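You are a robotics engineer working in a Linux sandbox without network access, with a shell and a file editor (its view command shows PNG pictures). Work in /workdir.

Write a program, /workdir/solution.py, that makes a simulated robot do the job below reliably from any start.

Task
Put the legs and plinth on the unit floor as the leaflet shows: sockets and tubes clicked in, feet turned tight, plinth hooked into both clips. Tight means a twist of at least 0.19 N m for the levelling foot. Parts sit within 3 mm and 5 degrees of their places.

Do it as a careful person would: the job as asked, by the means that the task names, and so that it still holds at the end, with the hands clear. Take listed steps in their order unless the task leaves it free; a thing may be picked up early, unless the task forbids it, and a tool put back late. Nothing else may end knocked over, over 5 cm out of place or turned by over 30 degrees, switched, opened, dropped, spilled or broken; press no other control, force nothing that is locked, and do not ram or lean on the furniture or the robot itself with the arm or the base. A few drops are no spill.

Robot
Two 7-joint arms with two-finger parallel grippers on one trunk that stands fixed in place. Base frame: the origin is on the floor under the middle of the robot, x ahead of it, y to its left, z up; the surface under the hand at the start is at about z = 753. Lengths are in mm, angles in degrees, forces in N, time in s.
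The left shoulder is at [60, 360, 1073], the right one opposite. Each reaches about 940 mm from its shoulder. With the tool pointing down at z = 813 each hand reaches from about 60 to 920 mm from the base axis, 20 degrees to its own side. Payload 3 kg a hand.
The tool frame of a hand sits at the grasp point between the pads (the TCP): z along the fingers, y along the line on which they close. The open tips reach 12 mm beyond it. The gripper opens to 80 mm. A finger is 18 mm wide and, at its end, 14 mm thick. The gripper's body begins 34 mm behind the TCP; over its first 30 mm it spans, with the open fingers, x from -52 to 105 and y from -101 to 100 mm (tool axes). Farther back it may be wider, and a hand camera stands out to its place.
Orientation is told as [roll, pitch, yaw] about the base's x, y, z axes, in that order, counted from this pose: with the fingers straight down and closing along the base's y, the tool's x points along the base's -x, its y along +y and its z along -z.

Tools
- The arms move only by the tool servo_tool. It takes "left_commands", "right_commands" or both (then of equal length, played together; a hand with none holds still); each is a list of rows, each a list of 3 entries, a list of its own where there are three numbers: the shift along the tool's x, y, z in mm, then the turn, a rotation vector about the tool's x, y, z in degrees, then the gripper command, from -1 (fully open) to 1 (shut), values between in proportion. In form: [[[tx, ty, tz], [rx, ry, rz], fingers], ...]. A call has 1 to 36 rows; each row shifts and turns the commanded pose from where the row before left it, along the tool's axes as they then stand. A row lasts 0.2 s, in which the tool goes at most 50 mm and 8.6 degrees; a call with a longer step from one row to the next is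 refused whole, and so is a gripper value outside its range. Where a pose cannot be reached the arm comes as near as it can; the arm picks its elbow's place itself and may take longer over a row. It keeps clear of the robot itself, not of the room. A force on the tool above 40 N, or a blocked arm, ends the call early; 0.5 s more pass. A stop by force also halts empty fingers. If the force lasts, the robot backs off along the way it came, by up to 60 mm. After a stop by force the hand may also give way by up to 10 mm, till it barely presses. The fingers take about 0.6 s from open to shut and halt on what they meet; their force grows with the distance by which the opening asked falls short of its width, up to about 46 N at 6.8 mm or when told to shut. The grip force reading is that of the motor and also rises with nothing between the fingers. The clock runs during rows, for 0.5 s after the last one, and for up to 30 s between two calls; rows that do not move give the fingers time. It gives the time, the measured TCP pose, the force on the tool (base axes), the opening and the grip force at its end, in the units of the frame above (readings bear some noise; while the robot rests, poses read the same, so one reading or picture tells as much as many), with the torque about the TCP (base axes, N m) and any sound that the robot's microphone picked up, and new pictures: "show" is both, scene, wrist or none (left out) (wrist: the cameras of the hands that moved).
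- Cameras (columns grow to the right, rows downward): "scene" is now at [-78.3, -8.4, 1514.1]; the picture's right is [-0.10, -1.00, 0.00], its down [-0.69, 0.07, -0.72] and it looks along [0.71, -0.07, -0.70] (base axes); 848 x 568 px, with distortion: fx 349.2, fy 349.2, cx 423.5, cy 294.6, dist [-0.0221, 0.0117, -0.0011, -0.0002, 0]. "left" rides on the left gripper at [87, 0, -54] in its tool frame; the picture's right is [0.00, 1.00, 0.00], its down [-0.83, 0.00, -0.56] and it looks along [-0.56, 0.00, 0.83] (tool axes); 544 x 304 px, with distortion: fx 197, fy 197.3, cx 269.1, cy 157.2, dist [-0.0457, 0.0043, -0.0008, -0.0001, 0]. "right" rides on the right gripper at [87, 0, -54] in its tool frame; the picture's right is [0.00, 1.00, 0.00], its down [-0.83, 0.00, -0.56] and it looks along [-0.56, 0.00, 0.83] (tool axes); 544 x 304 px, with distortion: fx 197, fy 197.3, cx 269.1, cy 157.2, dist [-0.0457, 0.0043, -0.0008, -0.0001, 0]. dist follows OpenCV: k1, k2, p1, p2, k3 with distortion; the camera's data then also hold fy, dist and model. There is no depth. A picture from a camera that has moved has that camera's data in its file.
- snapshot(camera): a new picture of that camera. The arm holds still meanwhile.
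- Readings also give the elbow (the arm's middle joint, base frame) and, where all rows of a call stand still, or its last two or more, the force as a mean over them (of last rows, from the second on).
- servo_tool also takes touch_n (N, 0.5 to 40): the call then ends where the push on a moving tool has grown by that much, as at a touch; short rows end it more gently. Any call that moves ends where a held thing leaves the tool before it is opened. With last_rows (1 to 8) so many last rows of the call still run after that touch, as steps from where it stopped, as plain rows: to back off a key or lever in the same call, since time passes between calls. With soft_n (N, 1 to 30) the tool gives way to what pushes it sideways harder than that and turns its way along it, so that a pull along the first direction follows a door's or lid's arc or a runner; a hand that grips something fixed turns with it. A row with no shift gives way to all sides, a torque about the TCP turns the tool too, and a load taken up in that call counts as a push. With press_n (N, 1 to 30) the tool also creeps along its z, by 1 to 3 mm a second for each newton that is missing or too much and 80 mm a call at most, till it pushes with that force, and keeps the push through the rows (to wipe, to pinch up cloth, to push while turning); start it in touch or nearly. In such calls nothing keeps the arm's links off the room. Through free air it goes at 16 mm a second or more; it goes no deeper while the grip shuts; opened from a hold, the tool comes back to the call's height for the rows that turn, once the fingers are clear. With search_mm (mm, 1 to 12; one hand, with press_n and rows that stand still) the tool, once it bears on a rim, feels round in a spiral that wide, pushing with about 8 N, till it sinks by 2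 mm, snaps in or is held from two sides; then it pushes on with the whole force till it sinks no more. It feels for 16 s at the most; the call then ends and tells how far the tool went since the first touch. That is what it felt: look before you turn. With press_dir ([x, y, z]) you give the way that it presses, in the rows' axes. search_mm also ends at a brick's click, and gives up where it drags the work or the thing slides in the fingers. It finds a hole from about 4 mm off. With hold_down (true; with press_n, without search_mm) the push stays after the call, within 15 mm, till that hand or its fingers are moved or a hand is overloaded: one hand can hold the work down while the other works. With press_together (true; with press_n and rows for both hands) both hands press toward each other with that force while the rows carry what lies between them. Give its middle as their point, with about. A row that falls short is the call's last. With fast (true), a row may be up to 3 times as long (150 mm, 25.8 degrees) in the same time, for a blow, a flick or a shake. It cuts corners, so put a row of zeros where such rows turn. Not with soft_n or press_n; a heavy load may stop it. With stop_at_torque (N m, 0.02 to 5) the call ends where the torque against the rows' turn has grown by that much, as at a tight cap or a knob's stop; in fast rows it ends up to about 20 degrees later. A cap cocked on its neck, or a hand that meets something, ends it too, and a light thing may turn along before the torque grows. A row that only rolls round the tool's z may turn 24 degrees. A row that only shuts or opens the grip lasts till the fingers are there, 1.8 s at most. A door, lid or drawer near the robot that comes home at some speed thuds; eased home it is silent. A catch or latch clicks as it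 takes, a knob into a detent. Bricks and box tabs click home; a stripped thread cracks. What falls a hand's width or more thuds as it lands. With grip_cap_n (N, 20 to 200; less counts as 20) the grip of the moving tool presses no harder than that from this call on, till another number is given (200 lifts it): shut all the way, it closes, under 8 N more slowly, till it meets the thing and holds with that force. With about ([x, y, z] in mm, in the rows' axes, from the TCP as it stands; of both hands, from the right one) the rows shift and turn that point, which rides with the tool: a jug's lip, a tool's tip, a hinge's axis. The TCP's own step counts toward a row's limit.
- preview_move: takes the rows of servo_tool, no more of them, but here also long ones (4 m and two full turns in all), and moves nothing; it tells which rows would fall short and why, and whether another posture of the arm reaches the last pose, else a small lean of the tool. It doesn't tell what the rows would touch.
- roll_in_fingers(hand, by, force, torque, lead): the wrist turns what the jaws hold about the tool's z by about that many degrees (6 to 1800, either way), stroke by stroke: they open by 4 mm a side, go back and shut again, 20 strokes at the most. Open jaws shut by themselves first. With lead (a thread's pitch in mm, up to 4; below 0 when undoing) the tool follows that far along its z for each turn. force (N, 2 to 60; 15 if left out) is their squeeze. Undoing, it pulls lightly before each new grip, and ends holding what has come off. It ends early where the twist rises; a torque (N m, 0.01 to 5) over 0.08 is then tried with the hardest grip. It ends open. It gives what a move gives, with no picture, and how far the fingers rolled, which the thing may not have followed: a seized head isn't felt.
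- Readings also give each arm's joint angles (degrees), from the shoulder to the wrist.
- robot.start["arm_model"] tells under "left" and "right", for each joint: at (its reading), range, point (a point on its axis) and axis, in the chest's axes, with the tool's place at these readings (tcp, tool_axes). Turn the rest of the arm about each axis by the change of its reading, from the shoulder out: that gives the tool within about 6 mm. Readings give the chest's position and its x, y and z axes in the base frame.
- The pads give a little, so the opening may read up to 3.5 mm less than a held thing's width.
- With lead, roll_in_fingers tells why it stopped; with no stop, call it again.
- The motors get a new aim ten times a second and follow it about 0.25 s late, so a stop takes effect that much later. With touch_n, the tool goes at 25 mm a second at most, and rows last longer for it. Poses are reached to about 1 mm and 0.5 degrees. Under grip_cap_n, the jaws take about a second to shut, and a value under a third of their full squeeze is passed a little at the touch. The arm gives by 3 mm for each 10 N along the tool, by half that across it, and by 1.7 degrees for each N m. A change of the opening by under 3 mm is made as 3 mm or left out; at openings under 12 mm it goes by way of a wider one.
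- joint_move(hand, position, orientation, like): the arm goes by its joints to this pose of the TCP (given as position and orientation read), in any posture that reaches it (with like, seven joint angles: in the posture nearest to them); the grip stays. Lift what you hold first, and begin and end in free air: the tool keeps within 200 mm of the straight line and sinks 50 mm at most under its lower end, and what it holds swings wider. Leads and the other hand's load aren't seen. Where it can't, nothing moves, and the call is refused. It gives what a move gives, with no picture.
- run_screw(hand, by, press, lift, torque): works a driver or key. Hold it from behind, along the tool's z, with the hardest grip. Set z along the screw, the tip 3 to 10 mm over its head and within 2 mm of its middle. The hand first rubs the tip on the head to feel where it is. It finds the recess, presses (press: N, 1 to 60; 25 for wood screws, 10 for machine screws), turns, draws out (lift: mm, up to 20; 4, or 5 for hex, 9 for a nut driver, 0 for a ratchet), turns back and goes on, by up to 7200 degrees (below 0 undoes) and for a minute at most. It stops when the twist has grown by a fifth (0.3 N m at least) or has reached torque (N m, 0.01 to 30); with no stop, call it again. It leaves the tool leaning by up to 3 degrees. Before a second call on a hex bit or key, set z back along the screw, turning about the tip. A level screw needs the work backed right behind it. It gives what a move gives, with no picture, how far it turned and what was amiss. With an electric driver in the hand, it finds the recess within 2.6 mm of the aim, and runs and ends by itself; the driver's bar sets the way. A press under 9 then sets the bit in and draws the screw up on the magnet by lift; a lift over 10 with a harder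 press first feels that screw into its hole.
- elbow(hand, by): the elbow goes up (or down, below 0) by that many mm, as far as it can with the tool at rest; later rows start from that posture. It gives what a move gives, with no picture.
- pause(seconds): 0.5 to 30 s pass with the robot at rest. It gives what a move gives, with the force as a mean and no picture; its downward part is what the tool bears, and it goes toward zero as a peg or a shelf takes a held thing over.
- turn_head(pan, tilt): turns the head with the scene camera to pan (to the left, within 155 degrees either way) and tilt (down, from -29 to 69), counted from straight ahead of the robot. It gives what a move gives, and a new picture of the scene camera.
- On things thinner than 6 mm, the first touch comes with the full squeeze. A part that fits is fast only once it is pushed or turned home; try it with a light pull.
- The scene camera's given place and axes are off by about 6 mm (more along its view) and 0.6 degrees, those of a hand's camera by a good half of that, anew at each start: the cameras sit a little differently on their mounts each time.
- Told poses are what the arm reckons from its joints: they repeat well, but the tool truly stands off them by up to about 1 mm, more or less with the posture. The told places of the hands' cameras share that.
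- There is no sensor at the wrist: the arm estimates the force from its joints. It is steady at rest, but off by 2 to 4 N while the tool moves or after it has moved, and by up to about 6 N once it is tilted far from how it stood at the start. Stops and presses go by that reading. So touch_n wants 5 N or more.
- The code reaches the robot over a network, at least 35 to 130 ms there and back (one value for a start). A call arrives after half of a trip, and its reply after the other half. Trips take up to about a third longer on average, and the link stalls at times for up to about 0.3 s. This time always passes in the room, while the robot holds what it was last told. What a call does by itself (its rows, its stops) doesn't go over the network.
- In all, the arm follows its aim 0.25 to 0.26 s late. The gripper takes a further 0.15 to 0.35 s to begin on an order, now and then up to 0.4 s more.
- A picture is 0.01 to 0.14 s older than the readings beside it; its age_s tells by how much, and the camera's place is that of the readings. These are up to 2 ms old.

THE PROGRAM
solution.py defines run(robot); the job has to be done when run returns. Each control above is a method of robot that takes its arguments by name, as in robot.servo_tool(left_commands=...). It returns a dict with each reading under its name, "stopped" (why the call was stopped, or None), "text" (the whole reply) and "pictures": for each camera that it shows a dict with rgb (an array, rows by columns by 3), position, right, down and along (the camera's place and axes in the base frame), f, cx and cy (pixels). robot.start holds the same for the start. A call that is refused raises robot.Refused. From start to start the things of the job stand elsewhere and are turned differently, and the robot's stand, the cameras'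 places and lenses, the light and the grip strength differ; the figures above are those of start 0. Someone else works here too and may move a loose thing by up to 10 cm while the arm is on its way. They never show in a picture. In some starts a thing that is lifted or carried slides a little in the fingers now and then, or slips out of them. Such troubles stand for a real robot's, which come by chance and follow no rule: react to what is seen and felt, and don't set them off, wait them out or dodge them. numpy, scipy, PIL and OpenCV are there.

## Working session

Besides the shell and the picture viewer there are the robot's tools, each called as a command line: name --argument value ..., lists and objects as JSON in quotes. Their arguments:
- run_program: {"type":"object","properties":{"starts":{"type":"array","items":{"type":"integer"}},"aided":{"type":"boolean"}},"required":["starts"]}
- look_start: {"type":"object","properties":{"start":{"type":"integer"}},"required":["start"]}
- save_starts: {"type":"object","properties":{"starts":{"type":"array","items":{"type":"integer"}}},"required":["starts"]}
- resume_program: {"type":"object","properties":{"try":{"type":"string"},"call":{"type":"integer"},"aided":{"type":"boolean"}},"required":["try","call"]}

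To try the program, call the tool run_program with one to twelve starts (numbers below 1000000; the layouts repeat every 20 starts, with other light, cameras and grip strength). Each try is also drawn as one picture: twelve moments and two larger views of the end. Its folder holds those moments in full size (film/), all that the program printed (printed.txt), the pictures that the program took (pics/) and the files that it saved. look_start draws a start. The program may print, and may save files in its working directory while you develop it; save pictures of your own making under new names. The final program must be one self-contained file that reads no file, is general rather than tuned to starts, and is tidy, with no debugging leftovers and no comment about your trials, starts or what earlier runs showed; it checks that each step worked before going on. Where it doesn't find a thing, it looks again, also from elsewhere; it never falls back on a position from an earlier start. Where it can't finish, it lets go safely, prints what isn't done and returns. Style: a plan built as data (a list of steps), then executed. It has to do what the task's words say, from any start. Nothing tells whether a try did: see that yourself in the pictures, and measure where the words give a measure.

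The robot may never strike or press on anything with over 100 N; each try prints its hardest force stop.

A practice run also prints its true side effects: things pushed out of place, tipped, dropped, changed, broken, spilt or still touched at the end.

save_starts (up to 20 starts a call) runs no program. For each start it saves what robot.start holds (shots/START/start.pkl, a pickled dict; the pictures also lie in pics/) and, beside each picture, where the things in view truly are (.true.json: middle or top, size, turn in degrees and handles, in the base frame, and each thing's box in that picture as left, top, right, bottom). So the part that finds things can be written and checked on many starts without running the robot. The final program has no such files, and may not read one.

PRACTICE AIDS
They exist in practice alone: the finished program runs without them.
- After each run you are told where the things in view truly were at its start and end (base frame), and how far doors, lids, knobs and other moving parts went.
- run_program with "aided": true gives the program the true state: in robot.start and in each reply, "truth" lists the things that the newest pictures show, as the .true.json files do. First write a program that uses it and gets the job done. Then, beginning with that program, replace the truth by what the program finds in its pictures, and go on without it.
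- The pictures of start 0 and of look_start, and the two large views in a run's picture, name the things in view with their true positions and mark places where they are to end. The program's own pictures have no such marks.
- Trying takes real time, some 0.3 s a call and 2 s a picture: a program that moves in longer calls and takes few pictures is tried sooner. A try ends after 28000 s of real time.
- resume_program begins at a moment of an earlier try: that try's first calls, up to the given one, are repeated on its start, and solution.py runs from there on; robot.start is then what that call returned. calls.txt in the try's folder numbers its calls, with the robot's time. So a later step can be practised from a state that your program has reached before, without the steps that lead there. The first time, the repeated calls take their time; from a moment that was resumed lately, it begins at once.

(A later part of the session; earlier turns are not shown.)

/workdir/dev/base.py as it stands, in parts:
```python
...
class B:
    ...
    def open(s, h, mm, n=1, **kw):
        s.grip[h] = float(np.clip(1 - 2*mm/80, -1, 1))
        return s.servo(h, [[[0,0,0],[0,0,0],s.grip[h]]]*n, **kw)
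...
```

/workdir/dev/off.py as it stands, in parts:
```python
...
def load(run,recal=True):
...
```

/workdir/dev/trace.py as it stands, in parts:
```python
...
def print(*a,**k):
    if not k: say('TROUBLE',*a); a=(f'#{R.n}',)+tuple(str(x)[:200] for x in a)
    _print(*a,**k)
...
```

run_program --starts '[7,8,9,10,11,12]' --aided true

```text
start 7: the program ran to its end; ended at 1229 s after 712 calls; force stops 0; side effects: none; picture: runs/027_start7/film.png
truly, at the start (base frame, mm): plinth clip middle [682.0, -389.0, 766.0], turned -98.0 degrees; plinth clip middle [804.0, -376.0, 766.0], turned -87.0 degrees; plinth board middle [725.0, -451.0, 807.0], turned -180.0 degrees; leg socket middle [600.0, 202.0, 765.0], turned -90.0 degrees; leg tube middle [600.0, -300.0, 785.0], turned -90.0 degrees; levelling foot middle [600.0, 292.0, 769.0], turned -90.0 degrees; leg socket middle [685.0, 202.0, 765.0], turned -90.0 degrees; leg tube middle [685.0, -300.0, 785.0], turned -90.0 degrees; levelling foot middle [685.0, 292.0, 769.0], turned -90.0 degrees; leg socket middle [770.0, 202.0, 765.0], turned -90.0 degrees; leg tube middle [770.0, -300.0, 785.0], turned -90.0 degrees; levelling foot middle [770.0, 292.0, 769.0], turned -90.0 degrees; leg socket middle [855.0, 202.0, 765.0], turned -90.0 degrees; leg tube middle [855.0, -300.0, 785.0], turned -90.0 degrees; levelling foot middle [855.0, 292.0, 769.0], turned -90.0 degrees
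truly, at the end (base frame, mm): plinth clip middle [804.0, 42.0, 808.0], turned -70.0 degrees; plinth clip middle [803.0, -152.0, 809.0], turned -63.0 degrees; plinth board middle [725.0, -451.0, 807.0], turned -180.0 degrees; leg socket middle [792.0, -158.0, 765.0], turned -108.0 degrees; leg tube middle [792.0, -158.0, 802.0], turned -90.0 degrees; levelling foot middle [791.0, -157.0, 847.0], turned -86.0 degrees; leg socket middle [620.0, -158.0, 765.0], turned -118.0 degrees; leg tube middle [620.0, -158.0, 801.0], turned -75.0 degrees; levelling foot middle [620.0, -158.0, 847.0], turned -131.0 degrees; leg socket middle [620.0, 38.0, 765.0], turned 34.0 degrees; leg tube middle [619.0, 38.0, 802.0], turned -134.0 degrees; levelling foot middle [838.0, 120.0, 759.0], turned 93.0 degrees; leg socket middle [792.0, 38.0, 765.0], turned -164.0 degrees; leg tube middle [792.0, 38.0, 801.0], turned -67.0 degrees; levelling foot middle [619.0, 37.0, 847.0], turned -118.0 degrees
#79 Trying to click in the front right socket: the socket slipped out of the right hand.
#112 Trying to click in the front right socket: the socket slipped out of the right hand.
#190 Trying to click in the back left socket: the socket slipped out of the left hand.
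#264 Trying to click in the front left socket: the socket slipped out of the left hand.
#315 Trying to click in the front right tube: the tube slipped out of the right hand.
#383 Trying to click in the back left tube: the tube slipped out of the right hand.
#540 Trying to set the front right foot into its tube: the foot slipped out of the right hand.
#608 Trying to set the back left foot into its tube: the foot slipped out of the left hand.
#706 Trying to set the front left foot into its tube: there is no way to take a foot to its place.
#709 Trying to set the front left foot into its tube: there is no way to take a foot to its place.
#710 Trying to set the front left foot into its tube: there is no way to take a foot to its place.
#710 Trying to set the front left foot into its tube: there is no way to take a foot to its place.
#710 Trying to set the front left foot into its tube: there is no way to take a foot to its place.
#710 Trying to set the front left foot into its tube: there is no way to take a foot to its place.
#710 FAILED set the front left foot into its tube
#712 Done: sockets and tubes clicked in, feet tight, plinth hooked into both clips.

start 8: the program ran to its end; ended at 1133 s after 658 calls; force stops 0; side effects: none; picture: runs/027_start8/film.png
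truly, at the start (base frame, mm): plinth clip middle [617.0, -390.0, 766.0], turned -95.0 degrees; plinth clip middle [726.0, -379.0, 766.0], turned -89.0 degrees; plinth board middle [725.0, -451.0, 807.0], turned -180.0 degrees; leg socket middle [600.0, 202.0, 765.0], turned -90.0 degrees; leg tube middle [600.0, -300.0, 785.0], turned -90.0 degrees; levelling foot middle [600.0, 292.0, 769.0], turned -90.0 degrees; leg socket middle [685.0, 202.0, 765.0], turned -90.0 degrees; leg tube middle [685.0, -300.0, 785.0], turned -90.0 degrees; levelling foot middle [685.0, 292.0, 769.0], turned -90.0 degrees; leg socket middle [770.0, 202.0, 765.0], turned -90.0 degrees; leg tube middle [770.0, -300.0, 785.0], turned -90.0 degrees; levelling foot middle [770.0, 292.0, 769.0], turned -90.0 degrees; leg socket middle [855.0, 202.0, 765.0], turned -90.0 degrees; leg tube middle [855.0, -300.0, 785.0], turned -90.0 degrees; levelling foot middle [855.0, 292.0, 769.0], turned -90.0 degrees; leaflet middle [1039.0, -74.0, 873.0], turned -83.0 degrees
truly, at the end (base frame, mm): plinth clip middle [804.0, -155.0, 809.0], turned -74.0 degrees; plinth clip middle [804.0, 42.0, 808.0], turned -69.0 degrees; plinth board middle [725.0, -451.0, 807.0], turned -180.0 degrees; leg socket middle [792.0, -158.0, 765.0], turned -43.0 degrees; leg tube middle [792.0, -158.0, 801.0], turned -90.0 degrees; levelling foot middle [792.0, -159.0, 847.0], turned -121.0 degrees; leg socket middle [620.0, -158.0, 765.0], turned -151.0 degrees; leg tube middle [620.0, -158.0, 801.0], turned -83.0 degrees; levelling foot middle [620.0, -157.0, 847.0], turned -128.0 degrees; leg socket middle [620.0, 38.0, 765.0], turned -107.0 degrees; leg tube middle [619.0, 38.0, 802.0], turned -163.0 degrees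; levelling foot middle [619.0, 39.0, 847.0], turned -109.0 degrees; leg socket middle [792.0, 38.0, 765.0], turned -104.0 degrees; leg tube middle [792.0, 38.0, 801.0], turned -71.0 degrees; levelling foot middle [792.0, 38.0, 847.0], turned -115.0 degrees
#81 Trying to click in the front right socket: the socket slipped out of the right hand.
#133 Trying to click in the back right socket: the socket slipped out of the left hand.
#250 Trying to click in the back right tube: the tube slipped out of the right hand.
#322 Trying to click in the back left tube: the tube slipped out of the right hand.
#350 Trying to click in the back left tube: the tube slipped out of the right hand.
#420 Trying to slip a clip onto the front left tube: the clip slipped out of the right hand.
#474 Trying to slip a clip onto the front right tube: the clip slipped out of the right hand.
#524 Trying to set the front right foot into its tube: the foot slipped out of the right hand.
#601 Trying to set the back left foot into its tube: the foot slipped out of the left hand.
#658 Done: sockets and tubes clicked in, feet tight, plinth hooked into both clips.

start 9: the program ran to its end; ended at 1340 s after 759 calls; force stops 0; side effects: none; picture: runs/027_start9/film.png
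truly, at the start (base frame, mm): plinth clip middle [688.0, -394.0, 766.0], turned -98.0 degrees; plinth clip middle [832.0, -372.0, 766.0], turned -80.0 degrees; plinth board middle [725.0, -451.0, 807.0], turned -180.0 degrees; leg socket middle [600.0, 202.0, 765.0], turned -90.0 degrees; leg tube middle [600.0, -300.0, 785.0], turned -90.0 degrees; levelling foot middle [600.0, 292.0, 769.0], turned -90.0 degrees; leg socket middle [685.0, 202.0, 765.0], turned -90.0 degrees; leg tube middle [685.0, -300.0, 785.0], turned -90.0 degrees; levelling foot middle [685.0, 292.0, 769.0], turned -90.0 degrees; leg socket middle [770.0, 202.0, 765.0], turned -90.0 degrees; leg tube middle [770.0, -300.0, 785.0], turned -90.0 degrees; levelling foot middle [770.0, 292.0, 769.0], turned -90.0 degrees; leg socket middle [855.0, 202.0, 765.0], turned -90.0 degrees; leg tube middle [855.0, -300.0, 785.0], turned -90.0 degrees; levelling foot middle [855.0, 292.0, 769.0], turned -90.0 degrees
truly, at the end (base frame, mm): 
#81 Trying to click in the front right socket: the socket slipped out of the right hand.
#137 Trying to click in the back right socket: the socket slipped out of the left hand.
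#210 Trying to click in the front left socket: the socket slipped out of the left hand.
#241 Trying to click in the front left socket: the left arm does not reach its aim.
#268 Trying to click in the front right tube: the tube slipped out of the right hand.
#319 Trying to click in the back right tube: the tube slipped out of the right hand.
#369 Trying to click in the back left tube: the tube slipped out of the right hand.
#454 Trying to click in the front left tube: the tube slipped out of the right hand.
#518 Trying to click in the front left tube: the tube is no longer where it was.
#570 Trying to slip a clip onto the front left tube: the clip slipped out of the right hand.
#640 Trying to set the front right foot into its tube: the foot slipped out of the right hand.
#695 Trying to set the back right foot into its tube: the foot slipped out of the left hand.
#754 Trying to set the front left foot into its tube: there is no way to take a foot to its place.
#757 Trying to set the front left foot into its tube: there is no way to take a foot to its place.
#758 Trying to set the front left foot into its tube: there is no way to take a foot to its place.
#758 Trying to set the front left foot into its tube: there is no way to take a foot to its place.
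#758 Trying to set the front left foot into its tube: there is no way to take a foot to its place.
#758 Trying to set the front left foot into its tube: there is no way to take a foot to its place.
#758 FAILED set the front left foot into its tube
#759 Done: sockets and tubes clicked in, feet tight, plinth hooked into both clips.

start 10: the program ran to its end; ended at 1062 s after 630 calls; force stops 0; side effects: none; picture: runs/027_start10/film.png
truly, at the start (base frame, mm): plinth clip middle [650.0, -379.0, 766.0], turned -98.0 degrees; plinth clip middle [793.0, -395.0, 766.0], turned -93.0 degrees; plinth board middle [725.0, -451.0, 807.0], turned -180.0 degrees; leg socket middle [600.0, 202.0, 765.0], turned -90.0 degrees; leg tube middle [600.0, -300.0, 785.0], turned -90.0 degrees; levelling foot middle [600.0, 292.0, 769.0], turned -90.0 degrees; leg socket middle [685.0, 202.0, 765.0], turned -90.0 degrees; leg tube middle [685.0, -300.0, 785.0], turned -90.0 degrees; levelling foot middle [685.0, 292.0, 769.0], turned -90.0 degrees; leg socket middle [770.0, 202.0, 765.0], turned -90.0 degrees; leg tube middle [770.0, -300.0, 785.0], turned -90.0 degrees; levelling foot middle [770.0, 292.0, 769.0], turned -90.0 degrees; leg socket middle [855.0, 202.0, 765.0], turned -90.0 degrees; leg tube middle [855.0, -300.0, 785.0], turned -90.0 degrees; levelling foot middle [855.0, 292.0, 769.0], turned -90.0 degrees
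truly, at the end (base frame, mm): plinth clip middle [803.0, -154.0, 809.0], turned -70.0 degrees; plinth clip middle [793.0, -395.0, 766.0], turned -93.0 degrees; plinth board middle [725.0, -451.0, 807.0], turned -180.0 degrees; leg socket middle [792.0, -158.0, 765.0], turned -172.0 degrees; leg tube middle [792.0, -158.0, 801.0], turned 125.0 degrees; levelling foot middle [791.0, -158.0, 847.0], turned -42.0 degrees; leg socket middle [620.0, -158.0, 765.0], turned -120.0 degrees; leg tube middle [620.0, -158.0, 801.0], turned -73.0 degrees; levelling foot middle [620.0, -157.0, 847.0], turned -137.0 degrees; leg socket middle [620.0, 38.0, 765.0], turned -177.0 degrees; leg tube middle [619.0, 38.0, 802.0], turned 51.0 degrees; levelling foot middle [619.0, 39.0, 847.0], turned -107.0 degrees; leg socket middle [839.0, 123.0, 760.0], turned -96.0 degrees; leg tube middle [855.0, -300.0, 785.0], turned -90.0 degrees; levelling foot middle [855.0, 292.0, 769.0], turned -90.0 degrees
#79 Trying to click in the front right socket: the socket slipped out of the right hand.
#158 Trying to click in the back left socket: the socket slipped out of the left hand.
#231 Trying to click in the front left socket: the socket slipped out of the left hand.
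#250 Trying to click in the front left socket: there is no way to take a socket to its place.
#253 Trying to click in the front left socket: there is no way to take a socket to its place.
#256 Trying to click in the front left socket: there is no way to take a socket to its place.
#257 Trying to click in the front left socket: there is no way to take a socket to its place.
#258 Trying to click in the front left socket: there is no way to take a socket to its place.
#258 FAILED click in the front left socket
#273 Trying to click in the front right tube: the tube slipped out of the right hand.
#377 Trying to click in the back left tube: the tube slipped out of the right hand.
#470 Trying to slip a clip onto the front right tube: the clip slipped out of the right hand.
#521 Trying to set the front right foot into its tube: the foot slipped out of the right hand.
#630 Done: sockets and tubes clicked in, feet tight, plinth hooked into both clips.

start 11: the program ran to its end; ended at 3430 s after 3529 calls; force stops 0; side effects: none; picture: runs/027_start11/film.png
truly, at the start (base frame, mm): plinth clip middle [654.0, -388.0, 766.0], turned -79.0 degrees; plinth clip middle [772.0, -385.0, 766.0], turned -101.0 degrees; plinth board middle [725.0, -451.0, 807.0], turned -180.0 degrees; leg socket middle [600.0, 202.0, 765.0], turned -90.0 degrees; leg tube middle [600.0, -300.0, 785.0], turned -90.0 degrees; levelling foot middle [600.0, 292.0, 769.0], turned -90.0 degrees; leg socket middle [685.0, 202.0, 765.0], turned -90.0 degrees; leg tube middle [685.0, -300.0, 785.0], turned -90.0 degrees; levelling foot middle [685.0, 292.0, 769.0], turned -90.0 degrees; leg socket middle [770.0, 202.0, 765.0], turned -90.0 degrees; leg tube middle [770.0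, -300.0, 785.0], turned -90.0 degrees; levelling foot middle [770.0, 292.0, 769.0], turned -90.0 degrees; leg socket middle [855.0, 202.0, 765.0], turned -90.0 degrees; leg tube middle [855.0, -300.0, 785.0], turned -90.0 degrees; levelling foot middle [855.0, 292.0, 769.0], turned -90.0 degrees
truly, at the end (base frame, mm): plinth clip middle [752.0, -238.0, 748.0], turned -74.0 degrees; plinth clip middle [804.0, -153.0, 808.0], turned -70.0 degrees; plinth board middle [725.0, -451.0, 807.0], turned -180.0 degrees; leg socket middle [792.0, -158.0, 765.0], turned -120.0 degrees; leg tube middle [667.0, -68.0, 777.0], turned 79.0 degrees; levelling foot middle [621.0, -158.0, 847.0], turned 139.0 degrees; leg socket middle [620.0, -158.0, 765.0], turned -121.0 degrees; leg tube middle [792.0, -158.0, 801.0], turned -81.0 degrees; levelling foot middle [666.0, 118.0, 759.0], turned -169.0 degrees; leg socket middle [620.0, 38.0, 765.0], turned -106.0 degrees; leg tube middle [620.0, 38.0, 801.0], turned 11.0 degrees; leg socket middle [792.0, 38.0, 765.0], turned -105.0 degrees; leg tube middle [620.0, -158.0, 801.0], turned -77.0 degrees
#170 Trying to click in the front right tube: the tube slipped out of the right hand.
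#198 Trying to click in the front right tube: the fingers did not get hold of the tube.
#516 Trying to click in the back right tube: the tube slipped out of the right hand.
#869 Trying to click in the back left tube: the tube slipped out of the right hand.
#1193 Trying to click in the front left tube: there is no way to take a tube to its place.
#1436 Trying to click in the front left tube: there is no way to take a tube to its place.
#1679 Trying to click in the front left tube: there is no way to take a tube to its place.
#1921 Trying to click in the front left tube: there is no way to take a tube to its place.
#2161 Trying to click in the front left tube: there is no way to take a tube to its place.
#2401 Trying to click in the front left tube: there is no way to take a tube to its place.
#2401 FAILED click in the front left tube
#2416 Trying to slip a clip onto the front right tube: the clip slipped out of the right hand.
#2495 Trying to set the front right foot into its tube: there is no way to take a foot to its place.
#2537 Trying to set the front right foot into its tube: there is no way to take a foot to its place.
#2578 Trying to set the front right foot into its tube: there is no way to take a foot to its place.
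#2618 Trying to set the front right foot into its tube: there is no way to take a foot to its place.
#2658 Trying to set the front right foot into its tube: there is no way to take a foot to its place.
#2698 Trying to set the front right foot into its tube: there is no way to take a foot to its place.
#2698 FAILED set the front right foot into its tube
#2712 Trying to set the back right foot into its tube: the foot slipped out of the left hand.
#2760 Trying to set the back left foot into its tube: the foot slipped out of the left hand.
#2882 Trying to set the back left foot into its tube: the right arm does not reach its aim.
#3023 Trying to set the back left foot into its tube: the right arm does not reach its aim.
#3214 Trying to set the back left foot into its tube: cannot find a foot.
#3372 Trying to set the back left foot into its tube: the right arm does not reach its aim.
#3525 Trying to set the back left foot into its tube: the right arm does not reach its aim.
#3525 FAILED set the back left foot into its tube
#3529 Done: sockets and tubes clicked in, feet tight, plinth hooked into both clips.

start 12: the program ran to its end; ended at 2415 s after 1666 calls; force stops 0; side effects: lg foot0 on the floor; picture: runs/027_start12/film.png
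truly, at the start (base frame, mm): plinth clip middle [688.0, -375.0, 766.0], turned -88.0 degrees; plinth clip middle [836.0, -392.0, 766.0], turned -96.0 degrees; plinth board middle [725.0, -451.0, 807.0], turned -180.0 degrees; leg socket middle [600.0, 202.0, 765.0], turned -90.0 degrees; leg tube middle [600.0, -300.0, 785.0], turned -90.0 degrees; levelling foot middle [600.0, 292.0, 769.0], turned -90.0 degrees; leg socket middle [685.0, 202.0, 765.0], turned -90.0 degrees; leg tube middle [685.0, -300.0, 785.0], turned -90.0 degrees; levelling foot middle [685.0, 292.0, 769.0], turned -90.0 degrees; leg socket middle [770.0, 202.0, 765.0], turned -90.0 degrees; leg tube middle [770.0, -300.0, 785.0], turned -90.0 degrees; levelling foot middle [770.0, 292.0, 769.0], turned -90.0 degrees; leg socket middle [855.0, 202.0, 765.0], turned -90.0 degrees; leg tube middle [855.0, -300.0, 785.0], turned -90.0 degrees; levelling foot middle [855.0, 292.0, 769.0], turned -90.0 degrees
truly, at the end (base frame, mm): plinth clip middle [803.0, 42.0, 808.0], turned -69.0 degrees; plinth clip middle [803.0, -153.0, 808.0], turned -70.0 degrees; plinth board middle [725.0, -451.0, 807.0], turned -180.0 degrees; leg socket middle [792.0, -158.0, 765.0], turned 137.0 degrees; leg tube middle [792.0, -158.0, 801.0], turned -41.0 degrees; leg socket middle [620.0, -158.0, 765.0], turned -119.0 degrees; leg tube middle [620.0, -158.0, 801.0], turned -80.0 degrees; levelling foot middle [595.0, 122.0, 774.0], turned -3.0 degrees; leg socket middle [620.0, 38.0, 765.0], turned -105.0 degrees; leg tube middle [620.0, 38.0, 801.0], turned 23.0 degrees; levelling foot middle [619.0, 38.0, 847.0], turned -109.0 degrees; leg socket middle [792.0, 38.0, 765.0], turned -14.0 degrees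; leg tube middle [792.0, 38.0, 801.0], turned -73.0 degrees; levelling foot middle [736.0, 122.0, 771.0], turned 96.0 degrees
 of the left hand.
#348 Trying to click in the front right tube: the tube slipped out of the right hand.
#414 Trying to click in the back right tube: the tube slipped out of the right hand.
#461 Trying to click in the back left tube: the tube slipped out of the right hand.
#549 Trying to click in the front left tube: the tube slipped out of the right hand.
#645 Trying to slip a clip onto the front right tube: the clip slipped out of the right hand.
#723 Trying to set the front right foot into its tube: there is no way to take a foot to its place.
#766 Trying to set the front right foot into its tube: there is no way to take a foot to its place.
#809 Trying to set the front right foot into its tube: there is no way to take a foot to its place.
#850 Trying to set the front right foot into its tube: there is no way to take a foot to its place.
#890 Trying to set the front right foot into its tube: there is no way to take a foot to its place.
#930 Trying to set the front right foot into its tube: there is no way to take a foot to its place.
#930 FAILED set the front right foot into its tube
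#942 Trying to set the back right foot into its tube: the foot slipped out of the left hand.
#1040 Trying to set the back right foot into its tube: the right arm does not reach its aim.
#1153 Trying to set the back right foot into its tube: the right arm does not reach its aim.
#1297 Trying to set the back right foot into its tube: cannot find a foot.
#1443 Trying to set the back right foot into its tube: cannot find a foot.
#1564 Trying to set the back right foot into its tube: the right arm does not reach its aim.
#1564 FAILED set the back right foot into its tube
#1581 Trying to set the back left foot into its tube: the foot slipped out of the left hand.
#1631 Trying to set the front left foot into its tube: the foot slipped out of the left hand.
#1659 Trying to set the front left foot into its tube: there is no way to take a foot to its place.
#1661 Trying to set the front left foot into its tube: there is no way to take a foot to its place.
#1662 Trying to set the front left foot into its tube: there is no way to take a foot to its place.
#1663 Trying to set the front left foot into its tube: there is no way to take a foot to its place.
#1664 Trying to set the front left foot into its tube: there is no way to take a foot to its place.
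#1664 FAILED set the front left foot into its tube
#1666 Done: sockets and tubes clicked in, feet tight, plinth hooked into both clips.
```

```bash
cd /workdir && awk '/^STEP slip a clip onto the front right/{p=1} p{print} /TROUBLE Trying to set the front right/{exit}' runs/027_start12/log.txt | cut -c1-230 | awk 'NR>45' | awk '!/preview/ || ++n<6' | tail -50
```

```text
  #673 1143.0 r3  p=[806.3,-298.1,811.7] o=[-0.2,-0.1,-10.0] F=[0.0,-2.1,0.2] Mz=-0.18 op=39.9 q467=[68.6,72.7,40.5] 
  #674 1145.5 r10  p=[791.0,-158.1,871.9] o=[-0.1,-0.1,19.9] F=[-0.1,-0.3,0.5] Mz=-0.07 op=39.9 q467=[65.5,78.7,19.9] 
  #675 picture right
    PRIOR grip clip [802.7, -153.9, 862.8] tilt 0 yaw 19.9 ERR [1.7, 0.1, 0.8] ttilt 0 tyaw 22.0
    MATCH measure_grip clip [801.9, -154.0, 863.4] tilt 0 yaw 21.9 ERR [0.9, -0.0, 1.4] ttilt 0 tyaw 22.0 q 0.82
    PRIOR offer tube [791.7, -158.7, 801.5] tilt 0 yaw 179.6 ERR [-0.3, -0.7, 0.5] ttilt 0
    MATCH measure tube [792.4, -158.4, 801.5] tilt 0 yaw 179.6 ERR [0.4, -0.4, 0.5] ttilt 0 q 0.72
  #676 1147.0 r3  p=[792.2,-157.7,858.7] o=[-0.2,-0.3,18.1] F=[-0.2,-1.7,-0.8] Mz=-0.23 op=39.9 q467=[65.3,77.5,21.8] 
  #677 1148.9 r7 {'press_n': 8} p=[792.8,-157.6,834.4] o=[-0.2,-0.3,18.1] F=[-0.1,-1.1,0.7] Mz=-0.15 op=39.9 q467=[64.7,75.8,21.8] 
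  #678 1150.9 r7 {'press_n': 8} p=[792.9,-157.1,817.9] o=[-0.2,-0.3,18.1] F=[-0.5,-1.7,8.4] Mz=-0.08 op=39.9 q467=[64.0,74.8,21.7] 
  #679 1152.8 r7 {'press_n': 8} p=[792.9,-157.1,817.9] o=[-0.2,-0.3,18.1] F=[-0.3,-1.6,8.3] Mz=-0.08 op=39.9 q467=[64.0,74.8,21.7] 
  #680 1154.4 r5 {'press_n': 4,'soft_n': 4} p=[792.9,-157.1,817.9] o=[-0.2,-0.3,18.1] F=[0.5,-1.2,5.0] Mz=-0.08 op=39.9 q467=[64.0,74.7,21.7] 
  #681 1155.7 r1  p=[792.8,-157.0,817.8] o=[-0.2,-0.3,18.1] F=[1.3,-0.5,0.5] Mz=-0.06 op=55.8 q467=[64.2,74.7,21.7] 
  #682 1156.7 r2  p=[792.6,-157.7,852.8] o=[-0.2,-0.4,18.1] F=[0.1,0.7,-0.3] Mz=-0.21 op=55.8 q467=[65.2,77.0,21.8] 
  #683 picture right
    PRIOR leave clip [803.5, -154.4, 808.5] tilt 0 yaw 20.1 ERR [0.5, -1.4, 0.5] ttilt 0 tyaw 20.0
    MATCH measure clip [803.9, -153.6, 809.3] tilt 0 yaw 19.7 ERR [0.9, -0.6, 1.3] ttilt 0 tyaw 20.0 q 0.70
STEP set the front right foot into its tube # 683
  #684 preview right hand would fall short: row 2, 3, 4, 5, 6, 7 (row 2: joint 1 at its end (1 is at the shoulder); short by 34.0 mm and 2.0 degrees; another posture
  #685 preview right hand would fall short: row 2, 3, 4, 5, 6, 7 (row 2: joint 1 at its end (1 is at the shoulder); short by 34.0 mm and 2.0 degrees; another posture
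  #686 preview right hand would fall short: row 2, 3, 4, 5, 6, 7 (row 2: joint 1 at its end (1 is at the shoulder); short by 34.0 mm and 2.0 degrees; another posture
  #687 preview right hand would fall short: row 2, 3, 4, 5, 6, 7 (row 2: joint 1 at its end (1 is at the shoulder); short by 36.0 mm and 4.0 degrees; another posture
  #688 preview right hand would fall short: row 2, 3, 4, 5, 6, 7 (row 2: joint 1 at its end (1 is at the shoulder); short by 36.0 mm and 4.0 degrees; another posture
    MOVE None 0.4s None
TROUBLE Trying to set the front right foot into its tube: there is no way to take a foot to its place.
```

```bash
cd /workdir && grep -m2 "#684 preview" runs/027_start12/log.txt; python3 - <<'EOF'
import pickle,glob,numpy as np
st=pickle.load(open('runs/027_start12/start.pkl','rb')); print(st['arm_model']['right']['range'],st['right_joint angles']);print(st['arm_model']['left']['range'],st['left_joint angles'])
for run in('027_start12','023_start43'):
    print(run)
    for f in sorted(glob.glob(f'runs/{run}/v*_right.pkl'))[:110:3]:
        d=pickle.load(open(f,'rb'))['reading']; print(f[-15:-10],np.round(d['right_position']).tolist(),np.round(d['right_orientation']).tolist(),np.round(d['right_joint angles']).astype(int).tolist(),np.round(d['right_elbow']).tolist())
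EOF
```

```text
  #684 preview right hand would fall short: row 2, 3, 4, 5, 6, 7 (row 2: joint 1 at its end (1 is at the shoulder); short by 34.0 mm and 2.0 degrees; another posture
[[-164.0, 164.0], [-99.0, 99.0], [-164.0, 164.0], [6.0, 174.0], [-164.0, 164.0], [-33.0, 179.0], [-209.0, 119.0]] [6.1, 8.8, 3.7, 112.6, -0.7, 58.5, 10.0]
[[-164.0, 164.0], [-99.0, 99.0], [-164.0, 164.0], [6.0, 174.0], [-164.0, 164.0], [-33.0, 179.0], [-209.0, 119.0]] [0.1, -4.9, 0.1, 130.7, 0.0, 54.2, 0.1]
027_start12
v0033 [754.0, -70.0, 951.0] [0.0, 0.0, 129.0] [16, 45, 10, 70, -8, 66, -103] [325.0, -268.0, 1240.0]
v0042 [735.0, -53.0, 910.0] [0.0, 0.0, 4.0] [30, 45, -8, 76, 7, 60, 17] [309.0, -229.0, 1239.0]
v0051 [670.0, -346.0, 973.0] [9.0, -3.0, -72.0] [37, 16, -36, 120, 14, 39, 64] [210.0, -309.0, 1359.0]
v0074 [591.0, -54.0, 973.0] [9.0, -3.0, -43.0] [22, 13, 8, 120, -4, 37, 76] [197.0, -292.0, 1362.0]
v0084 [838.0, -293.0, 904.0] [-8.0, -5.0, 64.0] [0, 48, 7, 74, -6, 49, -56] [349.0, -349.0, 1225.0]
v0105 [656.0, -7.0, 973.0] [9.0, -3.0, -42.0] [38, 26, -8, 100, 4, 44, 70] [234.0, -240.0, 1321.0]
v0141 [687.0, -61.0, 904.0] [-9.0, -5.0, 85.0] [14, 33, 13, 102, -11, 37, -52] [287.0, -285.0, 1296.0]
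v0155 [792.0, -159.0, 839.0] [-0.0, 0.0, 15.0] [16, 55, 0, 69, 0, 57, 0] [354.0, -278.0, 1189.0]
v0291 [694.0, -76.0, 903.0] [9.0, -5.0, -36.0] [43, 34, -21, 101, 19, 38, 48] [256.0, -217.0, 1291.0]
v0311 [665.0, -75.0, 904.0] [9.0, -5.0, -35.0] [39, 29, -15, 108, 13, 34, 51] [246.0, -235.0, 1311.0]
v0357 [701.0, -193.0, 969.0] [0.0, -10.0, 15.0] [34, 22, -22, 108, 13, 41, -8] [235.0, -276.0, 1335.0]
v0366 [649.0, -159.0, 897.0] [9.0, -5.0, -41.0] [50, 26, -32, 118, 25, 31, 42] [223.0, -232.0, 1326.0]
v0385 [696.0, -74.0, 914.0] [9.0, -5.0, -36.0] [32, 32, -8, 101, 7, 38, 55] [266.0, -247.0, 1300.0]
v0404 [794.0, -158.0, 860.0] [0.0, -0.0, 15.0] [15, 53, 0, 69, 0, 58, 1] [351.0, -281.0, 1199.0]
v0423 [552.0, -182.0, 970.0] [-0.0, -10.0, 20.0] [21, 0, -1, 138, -1, 32, 0] [137.0, -332.0, 1389.0]
v0432 [636.0, -241.0, 897.0] [8.0, -5.0, -48.0] [37, 20, -25, 126, 17, 27, 47] [221.0, -282.0, 1346.0]
v0451 [621.0, -157.0, 861.0] [-0.0, 0.0, 15.0] [31, 26, -12, 117, 8, 38, 0] [249.0, -264.0, 1322.0]
v0470 [668.0, -242.0, 970.0] [0.0, -10.0, 11.0] [25, 15, -15, 118, 6, 38, -4] [213.0, -311.0, 1357.0]
v0479 [763.0, -258.0, 878.0] [9.0, -5.0, -52.0] [34, 42, -30, 96, 30, 40, 42] [301.0, -246.0, 1262.0]
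v0498 [696.0, -75.0, 896.0] [8.0, -5.0, -36.0] [47, 36, -25, 100, 23, 39, 46] [255.0, -204.0, 1284.0]
v0519 [696.0, -75.0, 917.0] [9.0, -5.0, -36.0] [58, 38, -39, 100, 33, 43, 39] [234.0, -179.0, 1281.0]
v0538 [620.0, 38.0, 861.0] [-0.0, -1.0, 30.0] [56, 41, -24, 95, 21, 48, -7] [235.0, -159.0, 1262.0]
v0568 [795.0, -56.0, 914.0] [9.0, -5.0, -37.0] [48, 59, -43, 66, 42, 59, 42] [302.0, -172.0, 1185.0]
v0588 [792.0, 38.0, 862.0] [0.0, -10.0, 30.0] [40, 71, -28, 42, 31, 61, -11] [331.0, -181.0, 1107.0]
v0609 [695.0, -75.0, 885.0] [8.0, -5.0, -36.0] [61, 44, -42, 99, 41, 43, 35] [236.0, -157.0, 1260.0]
v0654 [742.0, -245.0, 969.0] [0.0, -10.0, 9.0] [132, -62, -101, 96, -68, 69, 35] [313.0, -516.0, 1209.0]
v0663 [803.0, -311.0, 884.0] [9.0, -5.0, -56.0] [138, -68, -113, 83, -70, 63, 91] [339.0, -506.0, 1160.0]
v0683 [793.0, -158.0, 853.0] [-0.0, -0.0, 18.0] [159, -77, -111, 65, -70, 77, 22] [382.0, -399.0, 1115.0]
v0955 [586.0, -131.0, 974.0] [-10.0, -3.0, 97.0] [125, -57, -91, 122, -69, 65, -32] [281.0, -531.0, 1242.0]
v0965 [620.0, -113.0, 973.0] [-9.0, -3.0, 97.0] [132, -59, -94, 114, -69, 66, -33] [306.0, -507.0, 1230.0]
v0985 [601.0, -375.0, 973.0] [-9.0, -3.0, 72.0] [94, -53, -89, 129, -65, 61, -32] [160.0, -604.0, 1266.0]
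v0994 [776.0, -110.0, 973.0] [-10.0, -3.0, 92.0] [155, -67, -105, 77, -68, 73, -44] [364.0, -416.0, 1179.0]
v1014 [760.0, -375.0, 973.0] [-10.0, -3.0, 72.0] [124, -59, -104, 94, -65, 67, -40] [283.0, -551.0, 1217.0]
v1026 [523.0, -88.0, 960.0] [25.0, 4.0, -72.0] [148, -3, -120, 145, -19, 9, 118] [147.0, -330.0, 1386.0]
v1044 [557.0, -72.0, 973.0] [9.0, -3.0, -44.0] [149, -16, -118, 127, -23, 38, 90] [203.0, -361.0, 1366.0]
v1053 [591.0, -53.0, 974.0] [9.0, -3.0, -44.0] [153, -25, -120, 118, -33, 43, 95] [246.0, -374.0, 1341.0]
v1075 [598.0, -309.0, 973.0] [9.0, -3.0, -68.0] [72, 6, -67, 134, 9, 34, 67] [152.0, -320.0, 1384.0]
023_start43
v0032 [747.0, -81.0, 952.0] [0.0, 0.0, 129.0] [16, 42, 8, 74, -6, 65, -104] [319.0, -271.0, 1251.0]
v0041 [728.0, -62.0, 911.0] [-0.0, 0.0, 4.0] [32, 43, -11, 79, 9, 59, 16] [301.0, -227.0, 1248.0]
v0051 [670.0, -346.0, 974.0] [9.0, -3.0, -72.0] [38, 16, -37, 120, 14, 38, 64] [209.0, -308.0, 1359.0]
v0074 [599.0, 202.0, 821.0] [0.0, -10.0, 49.0] [44, 55, 3, 74, -3, 41, -1] [278.0, -146.0, 1188.0]
v0156 [601.0, -299.0, 845.0] [-0.0, 0.0, -1.0] [14, 21, -7, 128, 4, 31, 4] [246.0, -325.0, 1339.0]
v0173 [686.0, -299.0, 846.0] [0.0, 0.0, 0.0] [12, 32, -6, 109, 5, 40, 2] [293.0, -321.0, 1299.0]
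v0191 [772.0, -298.0, 846.0] [-0.0, -0.0, 5.0] [8, 45, -4, 86, 4, 49, -2] [339.0, -325.0, 1240.0]
v0211 [859.0, -298.0, 845.0] [0.0, -10.0, 1.0] [6, 58, -3, 65, 3, 47, 2] [370.0, -329.0, 1172.0]
v0231 [723.0, -353.0, 812.0] [0.0, 0.0, 41.0] [-3, 40, 4, 100, -4, 40, -38] [326.0, -368.0, 1262.0]
v0272 [618.0, -390.0, 812.0] [0.0, -16.0, -76.0] [10, 27, -12, 127, -25, 25, 98] [275.0, -339.0, 1318.0]
v0294 [598.0, 291.0, 830.0] [-0.0, -20.0, 45.0] [40, 68, 20, 55, -29, 41, 18] [290.0, -133.0, 1119.0]
v0365 [792.0, -159.0, 894.0] [0.0, -0.0, 45.0] [9, 50, 9, 69, -8, 61, -26] [348.0, -300.0, 1214.0]
v0661 [790.0, -159.0, 856.0] [0.0, 0.0, -159.0] [-6, 58, 34, 69, -32, 62, -171] [368.0, -348.0, 1182.0]
v0687 [663.0, -461.0, 888.0] [0.0, -30.0, -0.0] [-25, 23, 18, 132, 18, -4, -29] [247.0, -418.0, 1335.0]
v0737 [807.0, -147.0, 954.0] [-10.0, -1.0, 101.0] [-14, 54, 47, 73, -42, 60, -66] [353.0, -374.0, 1216.0]
```

```bash
cd /workdir && f() { grep -E "^(STEP|DROPPED|TROUBLE|    MOVE|        (tube|socket|foot|clip))" runs/$1/log.txt | awk -v a="$2" -v n=$3 'index($0,a){p=1} p&&k<n{print; k++}' | sed "s/, 'twists.*//" | cut -c1-170; }; f 027_start11 "STEP click in the front right tube" 36; echo; f 027_start10 "STEP click in the front left socket" 9
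```

```text
STEP click in the front right tube # 155
    MOVE fit 0.1s ('right', 'tube [600.8, -299.7, 785.4] tilt 0 yaw -2.4 ERR [0.8, 0.3, 0.4] ttilt 0', [0.0, 0.0, 61.0], 'pitch', 0
DROPPED tube row 4 of 11 at [749.0, -189.4, 860.1]
TROUBLE Trying to click in the front right tube: the tube slipped out of the right hand.
        tube [587.1, -241.1, 777.4] tilt 180 yaw -0.6 ERR [0.1, -0.1, 0.4] ttilt 180 q 0.73 g 740
        tube [587.6, -241.1, 777.4] tilt 180 yaw -8.5 ERR [0.6, -0.1, 0.4] ttilt 180 q 0.75 g 740
    MOVE rest [705. -98. 774.] 85 1.7s ('right', 'tube [587.6, -241.1, 777.4] tilt 180 yaw -8.5 ERR [0.6, -0.1, 0.4] ttilt 180', [-4.0, 0.0, 10.0], 'pitch', 135
TROUBLE Trying to click in the front right tube: the fingers did not get hold of the tube.
        tube [587.5, -241.4, 777.4] tilt 180 yaw 7.1 ERR [0.5, -0.4, 0.4] ttilt 180 q 0.72 g 740
        tube [587.6, -241.4, 777.4] tilt 180 yaw 5.3 ERR [0.6, -0.4, 0.4] ttilt 180 q 0.76 g 740
    MOVE rest [639. -51. 781.] 95 19.2s ('left', 'tube [587.6, -241.4, 777.4] tilt 180 yaw 5.3 ERR [0.6, -0.4, 0.4] ttilt 180', [-4.0, 0.0, 10.0], 'pitch', 135
        tube [669.6, -66.6, 777.7] tilt 85 yaw -17.1 ERR [0.6, -0.6, 0.7] ttilt 85 q 0.60 g 758
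    MOVE None 43.4s None
    MOVE fit 0.1s ('right', 'tube [685.8, -299.9, 785.4] tilt 0 yaw 5.8 ERR [0.8, 0.1, 0.4] ttilt 0', [0.0, 0.0, 61.0], 'pitch', 0
STEP click in the back right tube # 386
    MOVE None 45.0s None
    MOVE fit 0.1s ('right', 'tube [771.3, -300.4, 785.4] tilt 0 yaw -3.0 ERR [1.3, -0.4, 0.4] ttilt 0', [0.0, 0.0, 61.0], 'pitch', 0
DROPPED tube row 3 of 10 at [657.8, -194.0, 861.4]
TROUBLE Trying to click in the back right tube: the tube slipped out of the right hand.
        tube [907.7, -230.5, 759.7] tilt 85 yaw 93.3 ERR [1.7, 0.5, 0.7] ttilt 85 q 0.66 g 740
        tube [906.8, -231.3, 759.7] tilt 85 yaw 93.7 ERR [0.8, -0.3, 0.7] ttilt 85 q 0.65 g 740
    MOVE None 1.2s None
    MOVE None 43.8s None
    MOVE fit 0.0s ('right', 'tube [856.3, -300.6, 785.4] tilt 0 yaw 1.1 ERR [1.3, -0.6, 0.4] ttilt 0', [0.0, 0.0, 61.0], 'pitch', 10
STEP click in the back left tube # 738
    MOVE None 44.8s None
    MOVE rest [749. -98. 774.] 85 4.7s ('right', 'tube [906.8, -231.3, 759.7] tilt 85 yaw 93.7 ERR [0.8, -0.3, 0.7] ttilt 85', [-9.0, 5.0, 37.0], 'pitch', 90
DROPPED tube row 6 of 16 at [779.5, -99.5, 884.0]
TROUBLE Trying to click in the back left tube: the tube slipped out of the right hand.
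        tube [722.7, -82.7, 777.6] tilt 95 yaw 84.8 ERR [0.7, 0.3, 0.6] ttilt 85 q 0.63 g 758
        tube [723.0, -82.9, 777.7] tilt 85 yaw 84.9 ERR [1.0, 0.1, 0.7] ttilt 85 q 0.64 g 758
    MOVE rest [749. -98. 774.] 85 4.3s ('right', 'tube [723.0, -82.9, 777.7] tilt 85 yaw 84.9 ERR [1.0, 0.1, 0.7] ttilt 85', [-6.0, 0.0, 14.0], 'pitch', 90
        tube [750.6, -62.3, 777.7] tilt 85 yaw 89.9 ERR [0.6, -0.3, 0.7] ttilt 85 q 0.64 g 758
    MOVE rest [749. -61. 758.] 0 1.8s ('left', 'tube [750.6, -62.3, 777.7] tilt 85 yaw 89.9 ERR [0.6, -0.3, 0.7] ttilt 85', [-4.0, 0.0, 64.0], 'pitch', 48
        tube [750.7, -61.1, 795.4] tilt 0 yaw 173.9 ERR [0.7, -0.1, 0.4] ttilt 0 q 0.80 g 758
    MOVE fit 0.0s ('right', 'tube [750.7, -61.1, 795.4] tilt 0 yaw 173.9 ERR [0.7, -0.1, 0.4] ttilt 0', [0.0, 0.0, 61.0], 'pitch', 0

STEP click in the front left socket # 219
    MOVE fit 0.0s ('left', 'socket [855.4, 202.9, 765.6] tilt 0 yaw 3.2 ERR [0.4, 0.9, 0.6] ttilt 0', [0.0, 0.0, 25.0], 'pitch', 10
DROPPED socket row 2 of 9 at [809.3, 84.7, 839.3]
TROUBLE Trying to click in the front left socket: the socket slipped out of the left hand.
        socket [839.4, 132.1, 760.9] tilt 29 yaw -96.4 ERR [-0.6, 0.1, 0.9] ttilt 29 q 0.74 g 741
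        socket [839.7, 132.2, 760.9] tilt 29 yaw -94.9 ERR [-0.3, 1.2, 0.9] ttilt 29 q 0.65 g 741
    MOVE None 1.4s None
    MOVE None 1.0s None
TROUBLE Trying to click in the front left socket: there is no way to take a socket to its place.
```

```bash
cd /workdir && grep -n "" runs/027_start11/log.txt | sed -n '/MOVE rest \[705. -98. 774.\] 85 1.7s/,/MOVE None 43.4s/p' | cut -c1-215 | awk '/preview/{k=$0; sub(/^[0-9]+: +#[0-9]+ /,"",k); sub(/: row [0-9, ]*\(row [0-9]+/,"",k); sub(/short by.*/,"",k); c[k]++; next} {if(length(c)){for(x in c)print "   PREVIEWS",c[x],x; delete c}; print}' | grep -v picture | head -60
```

```text
245:    MOVE rest [705. -98. 774.] 85 1.7s ('right', 'tube [587.6, -241.1, 777.4] tilt 180 yaw -8.5 ERR [0.6, -0.1, 0.4] ttilt 180', [-4.0, 0.0, 10.0], 'pitch', 135, 'twists', [50, 86], 'spare', [344, 129])
246:  #190 381.4 r1  p=[573.8,-253.4,896.1] o=[8.6,-5.1,-47.6] F=[0.1,-0.4,0.4] Mz=-0.06 op=47.9 q467=[139.4,21.2,54.0] 
247:  #191 384.4 r11  p=[584.5,-241.1,840.9] o=[0.5,-45.0,-9.1] F=[-0.5,1.4,-1.7] Mz=-0.04 op=47.9 q467=[147.1,-32.8,51.7] 
249:    PRIOR take tube [587.6, -241.1, 777.4] tilt 180 yaw -8.5 ERR [0.6, -0.1, 0.4] ttilt 180
250:    MATCH measure tube [587.9, -241.0, 777.4] tilt 180 yaw -8.8 ERR [0.9, 0.0, 0.4] ttilt 180 q 0.70
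251:  #193 385.9 r2  p=[584.7,-240.0,833.9] o=[-0.3,-45.1,-8.6] F=[-1.0,0.1,-1.6] Mz=0.0 op=47.9 q467=[146.6,-32.9,52.0] 
252:  #194 386.9 r2  p=[584.6,-240.0,833.9] o=[-0.2,-45.1,-8.6] F=[-1.1,0.2,-1.6] Mz=0.0 op=47.9 q467=[146.6,-32.9,52.0] 
253:  #195 387.9 r2  p=[583.3,-240.2,833.1] o=[0.1,-44.7,-9.1] F=[-0.5,0.8,-1.3] Mz=-0.02 op=47.9 q467=[146.8,-32.6,48.1] 
254:  #196 389.1 r7 {'touch_n': 12} p=[583.2,-240.5,827.5] o=[0.1,-44.7,-9.2] F=[-0.5,0.9,0.1] Mz=0.04 op=47.9 q467=[146.3,-33.1,51.7] ['right hand out of reach,approached as far as the arm can: row 3 (row 3: joint 
255:  #197 390.9 r1  p=[583.2,-240.3,828.9] o=[-0.2,-44.8,-8.9] F=[-1.8,2.1,3.8] Mz=-0.09 op=0.0 q467=[146.4,-33.0,51.5] 
256:  #198 392.4 r1  p=[582.9,-240.7,827.8] o=[-0.1,-44.8,-9.1] F=[-0.7,1.4,-0.9] Mz=0.06 op=48.3 q467=[146.4,-33.1,51.6] 
257:TROUBLE Trying to click in the front right tube: the fingers did not get hold of the tube.
258:  #199 393.6 l1  p=[420.4,599.6,1023.3] o=[0.1,0.1,33.6] F=[2.2,0.9,-0.4] Mz=-0.18 op=80.1 q467=[143.9,52.5,-1.0] 
259:  #200 394.9 r1  p=[582.9,-240.7,827.8] o=[-0.1,-44.8,-9.1] F=[-0.8,1.5,-0.9] Mz=0.05 op=64.4 q467=[146.4,-33.1,51.6] 
260:  #201 396.5 r5  p=[583.2,-240.6,872.1] o=[-0.1,-44.8,-9.1] F=[0.6,1.4,-2.4] Mz=-0.1 op=64.4 q467=[149.1,-28.3,47.2] 
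261:  #203 399.9 r13  p=[532.4,-219.2,973.4] o=[9.1,-3.4,-57.5] F=[1.1,0.2,-1.1] Mz=-0.13 op=64.4 q467=[142.6,34.4,58.0] 
263:  #206 403.3 r13  p=[517.5,-256.5,969.3] o=[-0.1,-9.6,12.7] F=[0.4,-0.8,0.7] Mz=0.04 op=64.4 q467=[147.2,32.7,-14.3] 
265:  #209 406.8 r13  p=[547.4,-283.0,972.7] o=[-9.2,-3.5,82.9] F=[-0.9,0.1,0.8] Mz=-0.05 op=64.4 q467=[143.2,32.3,-82.9] 
266:  #210 407.8 r2  p=[546.1,-284.1,973.7] o=[-9.3,-3.1,82.9] F=[-0.3,0.4,0.2] Mz=-0.08 op=64.4 q467=[143.3,32.5,-82.6] 
268:    FIND ['tube'] 1 7.3s
269:        tube [587.5, -241.4, 777.4] tilt 180 yaw 7.1 ERR [0.5, -0.4, 0.4] ttilt 180 q 0.72 g 740
270:  #213 417.2 r6  p=[569.4,-237.3,896.5] o=[-8.9,-4.5,73.1] F=[-0.4,-0.6,0.3] Mz=0.1 op=64.4 q467=[138.2,24.3,-38.2] 
272:  #216 421.9 r19  p=[573.2,-253.5,896.5] o=[8.6,-5.0,-47.9] F=[-0.1,-0.7,0.0] Mz=0.0 op=64.4 q467=[138.4,23.9,78.9] 
274:    FIND ['tube'] 1 1.5s
275:        tube [587.6, -241.4, 777.4] tilt 180 yaw 5.3 ERR [0.6, -0.4, 0.4] ttilt 180 q 0.76 g 740
276:  #218 446.9 r18  p=[418.7,-599.4,1024.7] o=[0.0,-0.2,-34.0] F=[-0.4,-1.7,-1.5] Mz=0.09 op=64.4 q467=[143.8,54.2,-12.6] 
277:  #219 447.9 r2  p=[420.4,-600.0,1023.2] o=[-0.3,0.2,-33.5] F=[-0.8,-1.5,-0.8] Mz=0.1 op=64.4 q467=[143.4,54.3,-12.4] 
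278:    MOVE rest [639. -51. 781.] 95 19.2s ('left', 'tube [587.6, -241.4, 777.4] tilt 180 yaw 5.3 ERR [0.6, -0.4, 0.4] ttilt 180', [-4.0, 0.0, 10.0], 'pitch', 135, 'twists', [102, -36], 'spare', [66, 165])
279:  #221 449.5 l1  p=[420.4,599.6,1023.2] o=[0.1,0.1,33.6] F=[0.3,1.2,0.7] Mz=-0.14 op=47.9 q467=[143.9,52.5,-1.0] 
280:  #222 457.5 l36  p=[581.4,-242.3,842.8] o=[0.0,45.0,-175.0] F=[0.1,-0.3,-1.1] Mz=0.01 op=47.9 q467=[73.8,57.5,-71.6] 
281:  #223 458.3 l1  p=[581.5,-242.1,842.8] o=[0.0,44.9,-175.0] F=[0.1,-0.2,-0.8] Mz=0.0 op=47.9 q467=[73.8,57.5,-71.6] 
282:  #224 459.3 l2  p=[583.7,-242.1,840.8] o=[0.0,44.9,-174.4] F=[-0.9,1.2,0.3] Mz=-0.03 op=47.9 q467=[73.0,57.9,-71.6] 
284:    PRIOR take tube [587.6, -241.4, 777.4] tilt 180 yaw 5.3 ERR [0.6, -0.4, 0.4] ttilt 180
285:    MATCH measure tube [586.5, -242.8, 777.4] tilt 180 yaw 5.4 ERR [-0.5, -1.8, 0.4] ttilt 180 q 0.77
286:  #226 460.6 l2  p=[583.0,-243.0,832.2] o=[0.0,44.9,-174.5] F=[-1.5,0.6,0.8] Mz=0.08 op=47.9 q467=[72.3,57.6,-71.2] 
287:  #227 461.6 l2  p=[581.8,-243.1,833.5] o=[0.1,45.4,-174.4] F=[-0.7,-0.8,0.7] Mz=0.14 op=47.9 q467=[72.8,57.7,-70.6] 
288:  #228 462.6 l2  p=[582.5,-243.3,831.7] o=[0.0,44.9,-174.9] F=[-0.5,0.5,0.7] Mz=0.1 op=47.9 q467=[72.6,57.2,-71.3] 
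289:  #229 464.6 l7 {'touch_n': 12} p=[582.5,-243.5,804.6] o=[0.0,44.9,-174.5] F=[-0.4,-0.2,-0.4] Mz=0.07 op=47.9 q467=[70.4,57.4,-70.0] 
290:  #230 465.9 l1  p=[582.4,-243.4,804.3] o=[0.0,44.9,-174.4] F=[-0.5,-0.1,-0.6] Mz=0.06 op=30.8 q467=[70.4,57.4,-69.9] 
291:  #231 467.1 l3  p=[582.6,-242.9,840.4] o=[0.0,44.9,-174.4] F=[-3.2,1.1,-0.4] Mz=-0.35 op=30.8 q467=[72.9,58.4,-71.6] 
292:  #232 472.9 l26  p=[648.0,-54.6,820.0] o=[0.2,-39.9,-15.3] F=[-0.6,0.5,1.6] Mz=-0.06 op=30.8 q467=[98.8,28.1,99.1] 
293:  #233 473.9 l2  p=[648.4,-53.9,794.3] o=[0.2,-39.9,-15.3] F=[-1.3,0.2,-1.7] Mz=-0.18 op=30.8 q467=[97.0,28.0,101.7] 
294:  #234 475.5 l4 {'touch_n': 7} p=[648.9,-54.3,783.5] o=[0.2,-40.4,-15.3] F=[-2.2,2.0,0.8] Mz=0.03 op=30.8 q467=[96.0,28.1,103.7] ['stopped in row 4 (left hand): the force on the tool changed by as much as was as
295:  #235 476.7 l1  p=[649.0,-54.3,783.5] o=[0.2,-40.3,-15.3] F=[-2.1,2.1,0.6] Mz=0.04 op=47.6 q467=[96.0,28.1,103.7] 
296:  #236 477.8 l2  p=[649.0,-54.2,819.8] o=[0.2,-40.3,-15.3] F=[-0.7,2.3,2.1] Mz=-0.25 op=47.6 q467=[98.7,27.8,100.2] 
297:  #237 484.8 l31  p=[419.2,599.9,1022.8] o=[0.0,0.3,33.8] F=[-0.4,-1.2,2.1] Mz=0.0 op=47.6 q467=[143.8,53.1,-6.3] 
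298:  #239 490.8 r26  p=[654.3,-60.1,892.9] o=[-8.5,-4.7,86.5] F=[0.5,0.4,-0.6] Mz=0.1 op=64.4 q467=[104.8,48.8,-26.3] 
299:  #240 491.8 r2  p=[655.6,-60.9,897.3] o=[-8.5,-5.0,86.3] F=[0.0,-0.5,-0.9] Mz=0.02 op=64.4 q467=[104.8,48.8,-26.5] 
301:  #243 496.5 r19  p=[663.9,-75.7,897.0] o=[8.6,-4.6,-34.6] F=[0.1,0.6,-0.2] Mz=0.02 op=64.4 q467=[104.9,46.7,90.2] 
303:    FIND ['tube'] 1 1.6s
304:        tube [669.6, -66.6, 777.7] tilt 85 yaw -17.1 ERR [0.6, -0.6, 0.7] ttilt 85 q 0.60 g 758awk: cmd. line:1: (FILENAME=- FNR=61) fatal: attempt to use scalar `c' as an array
```

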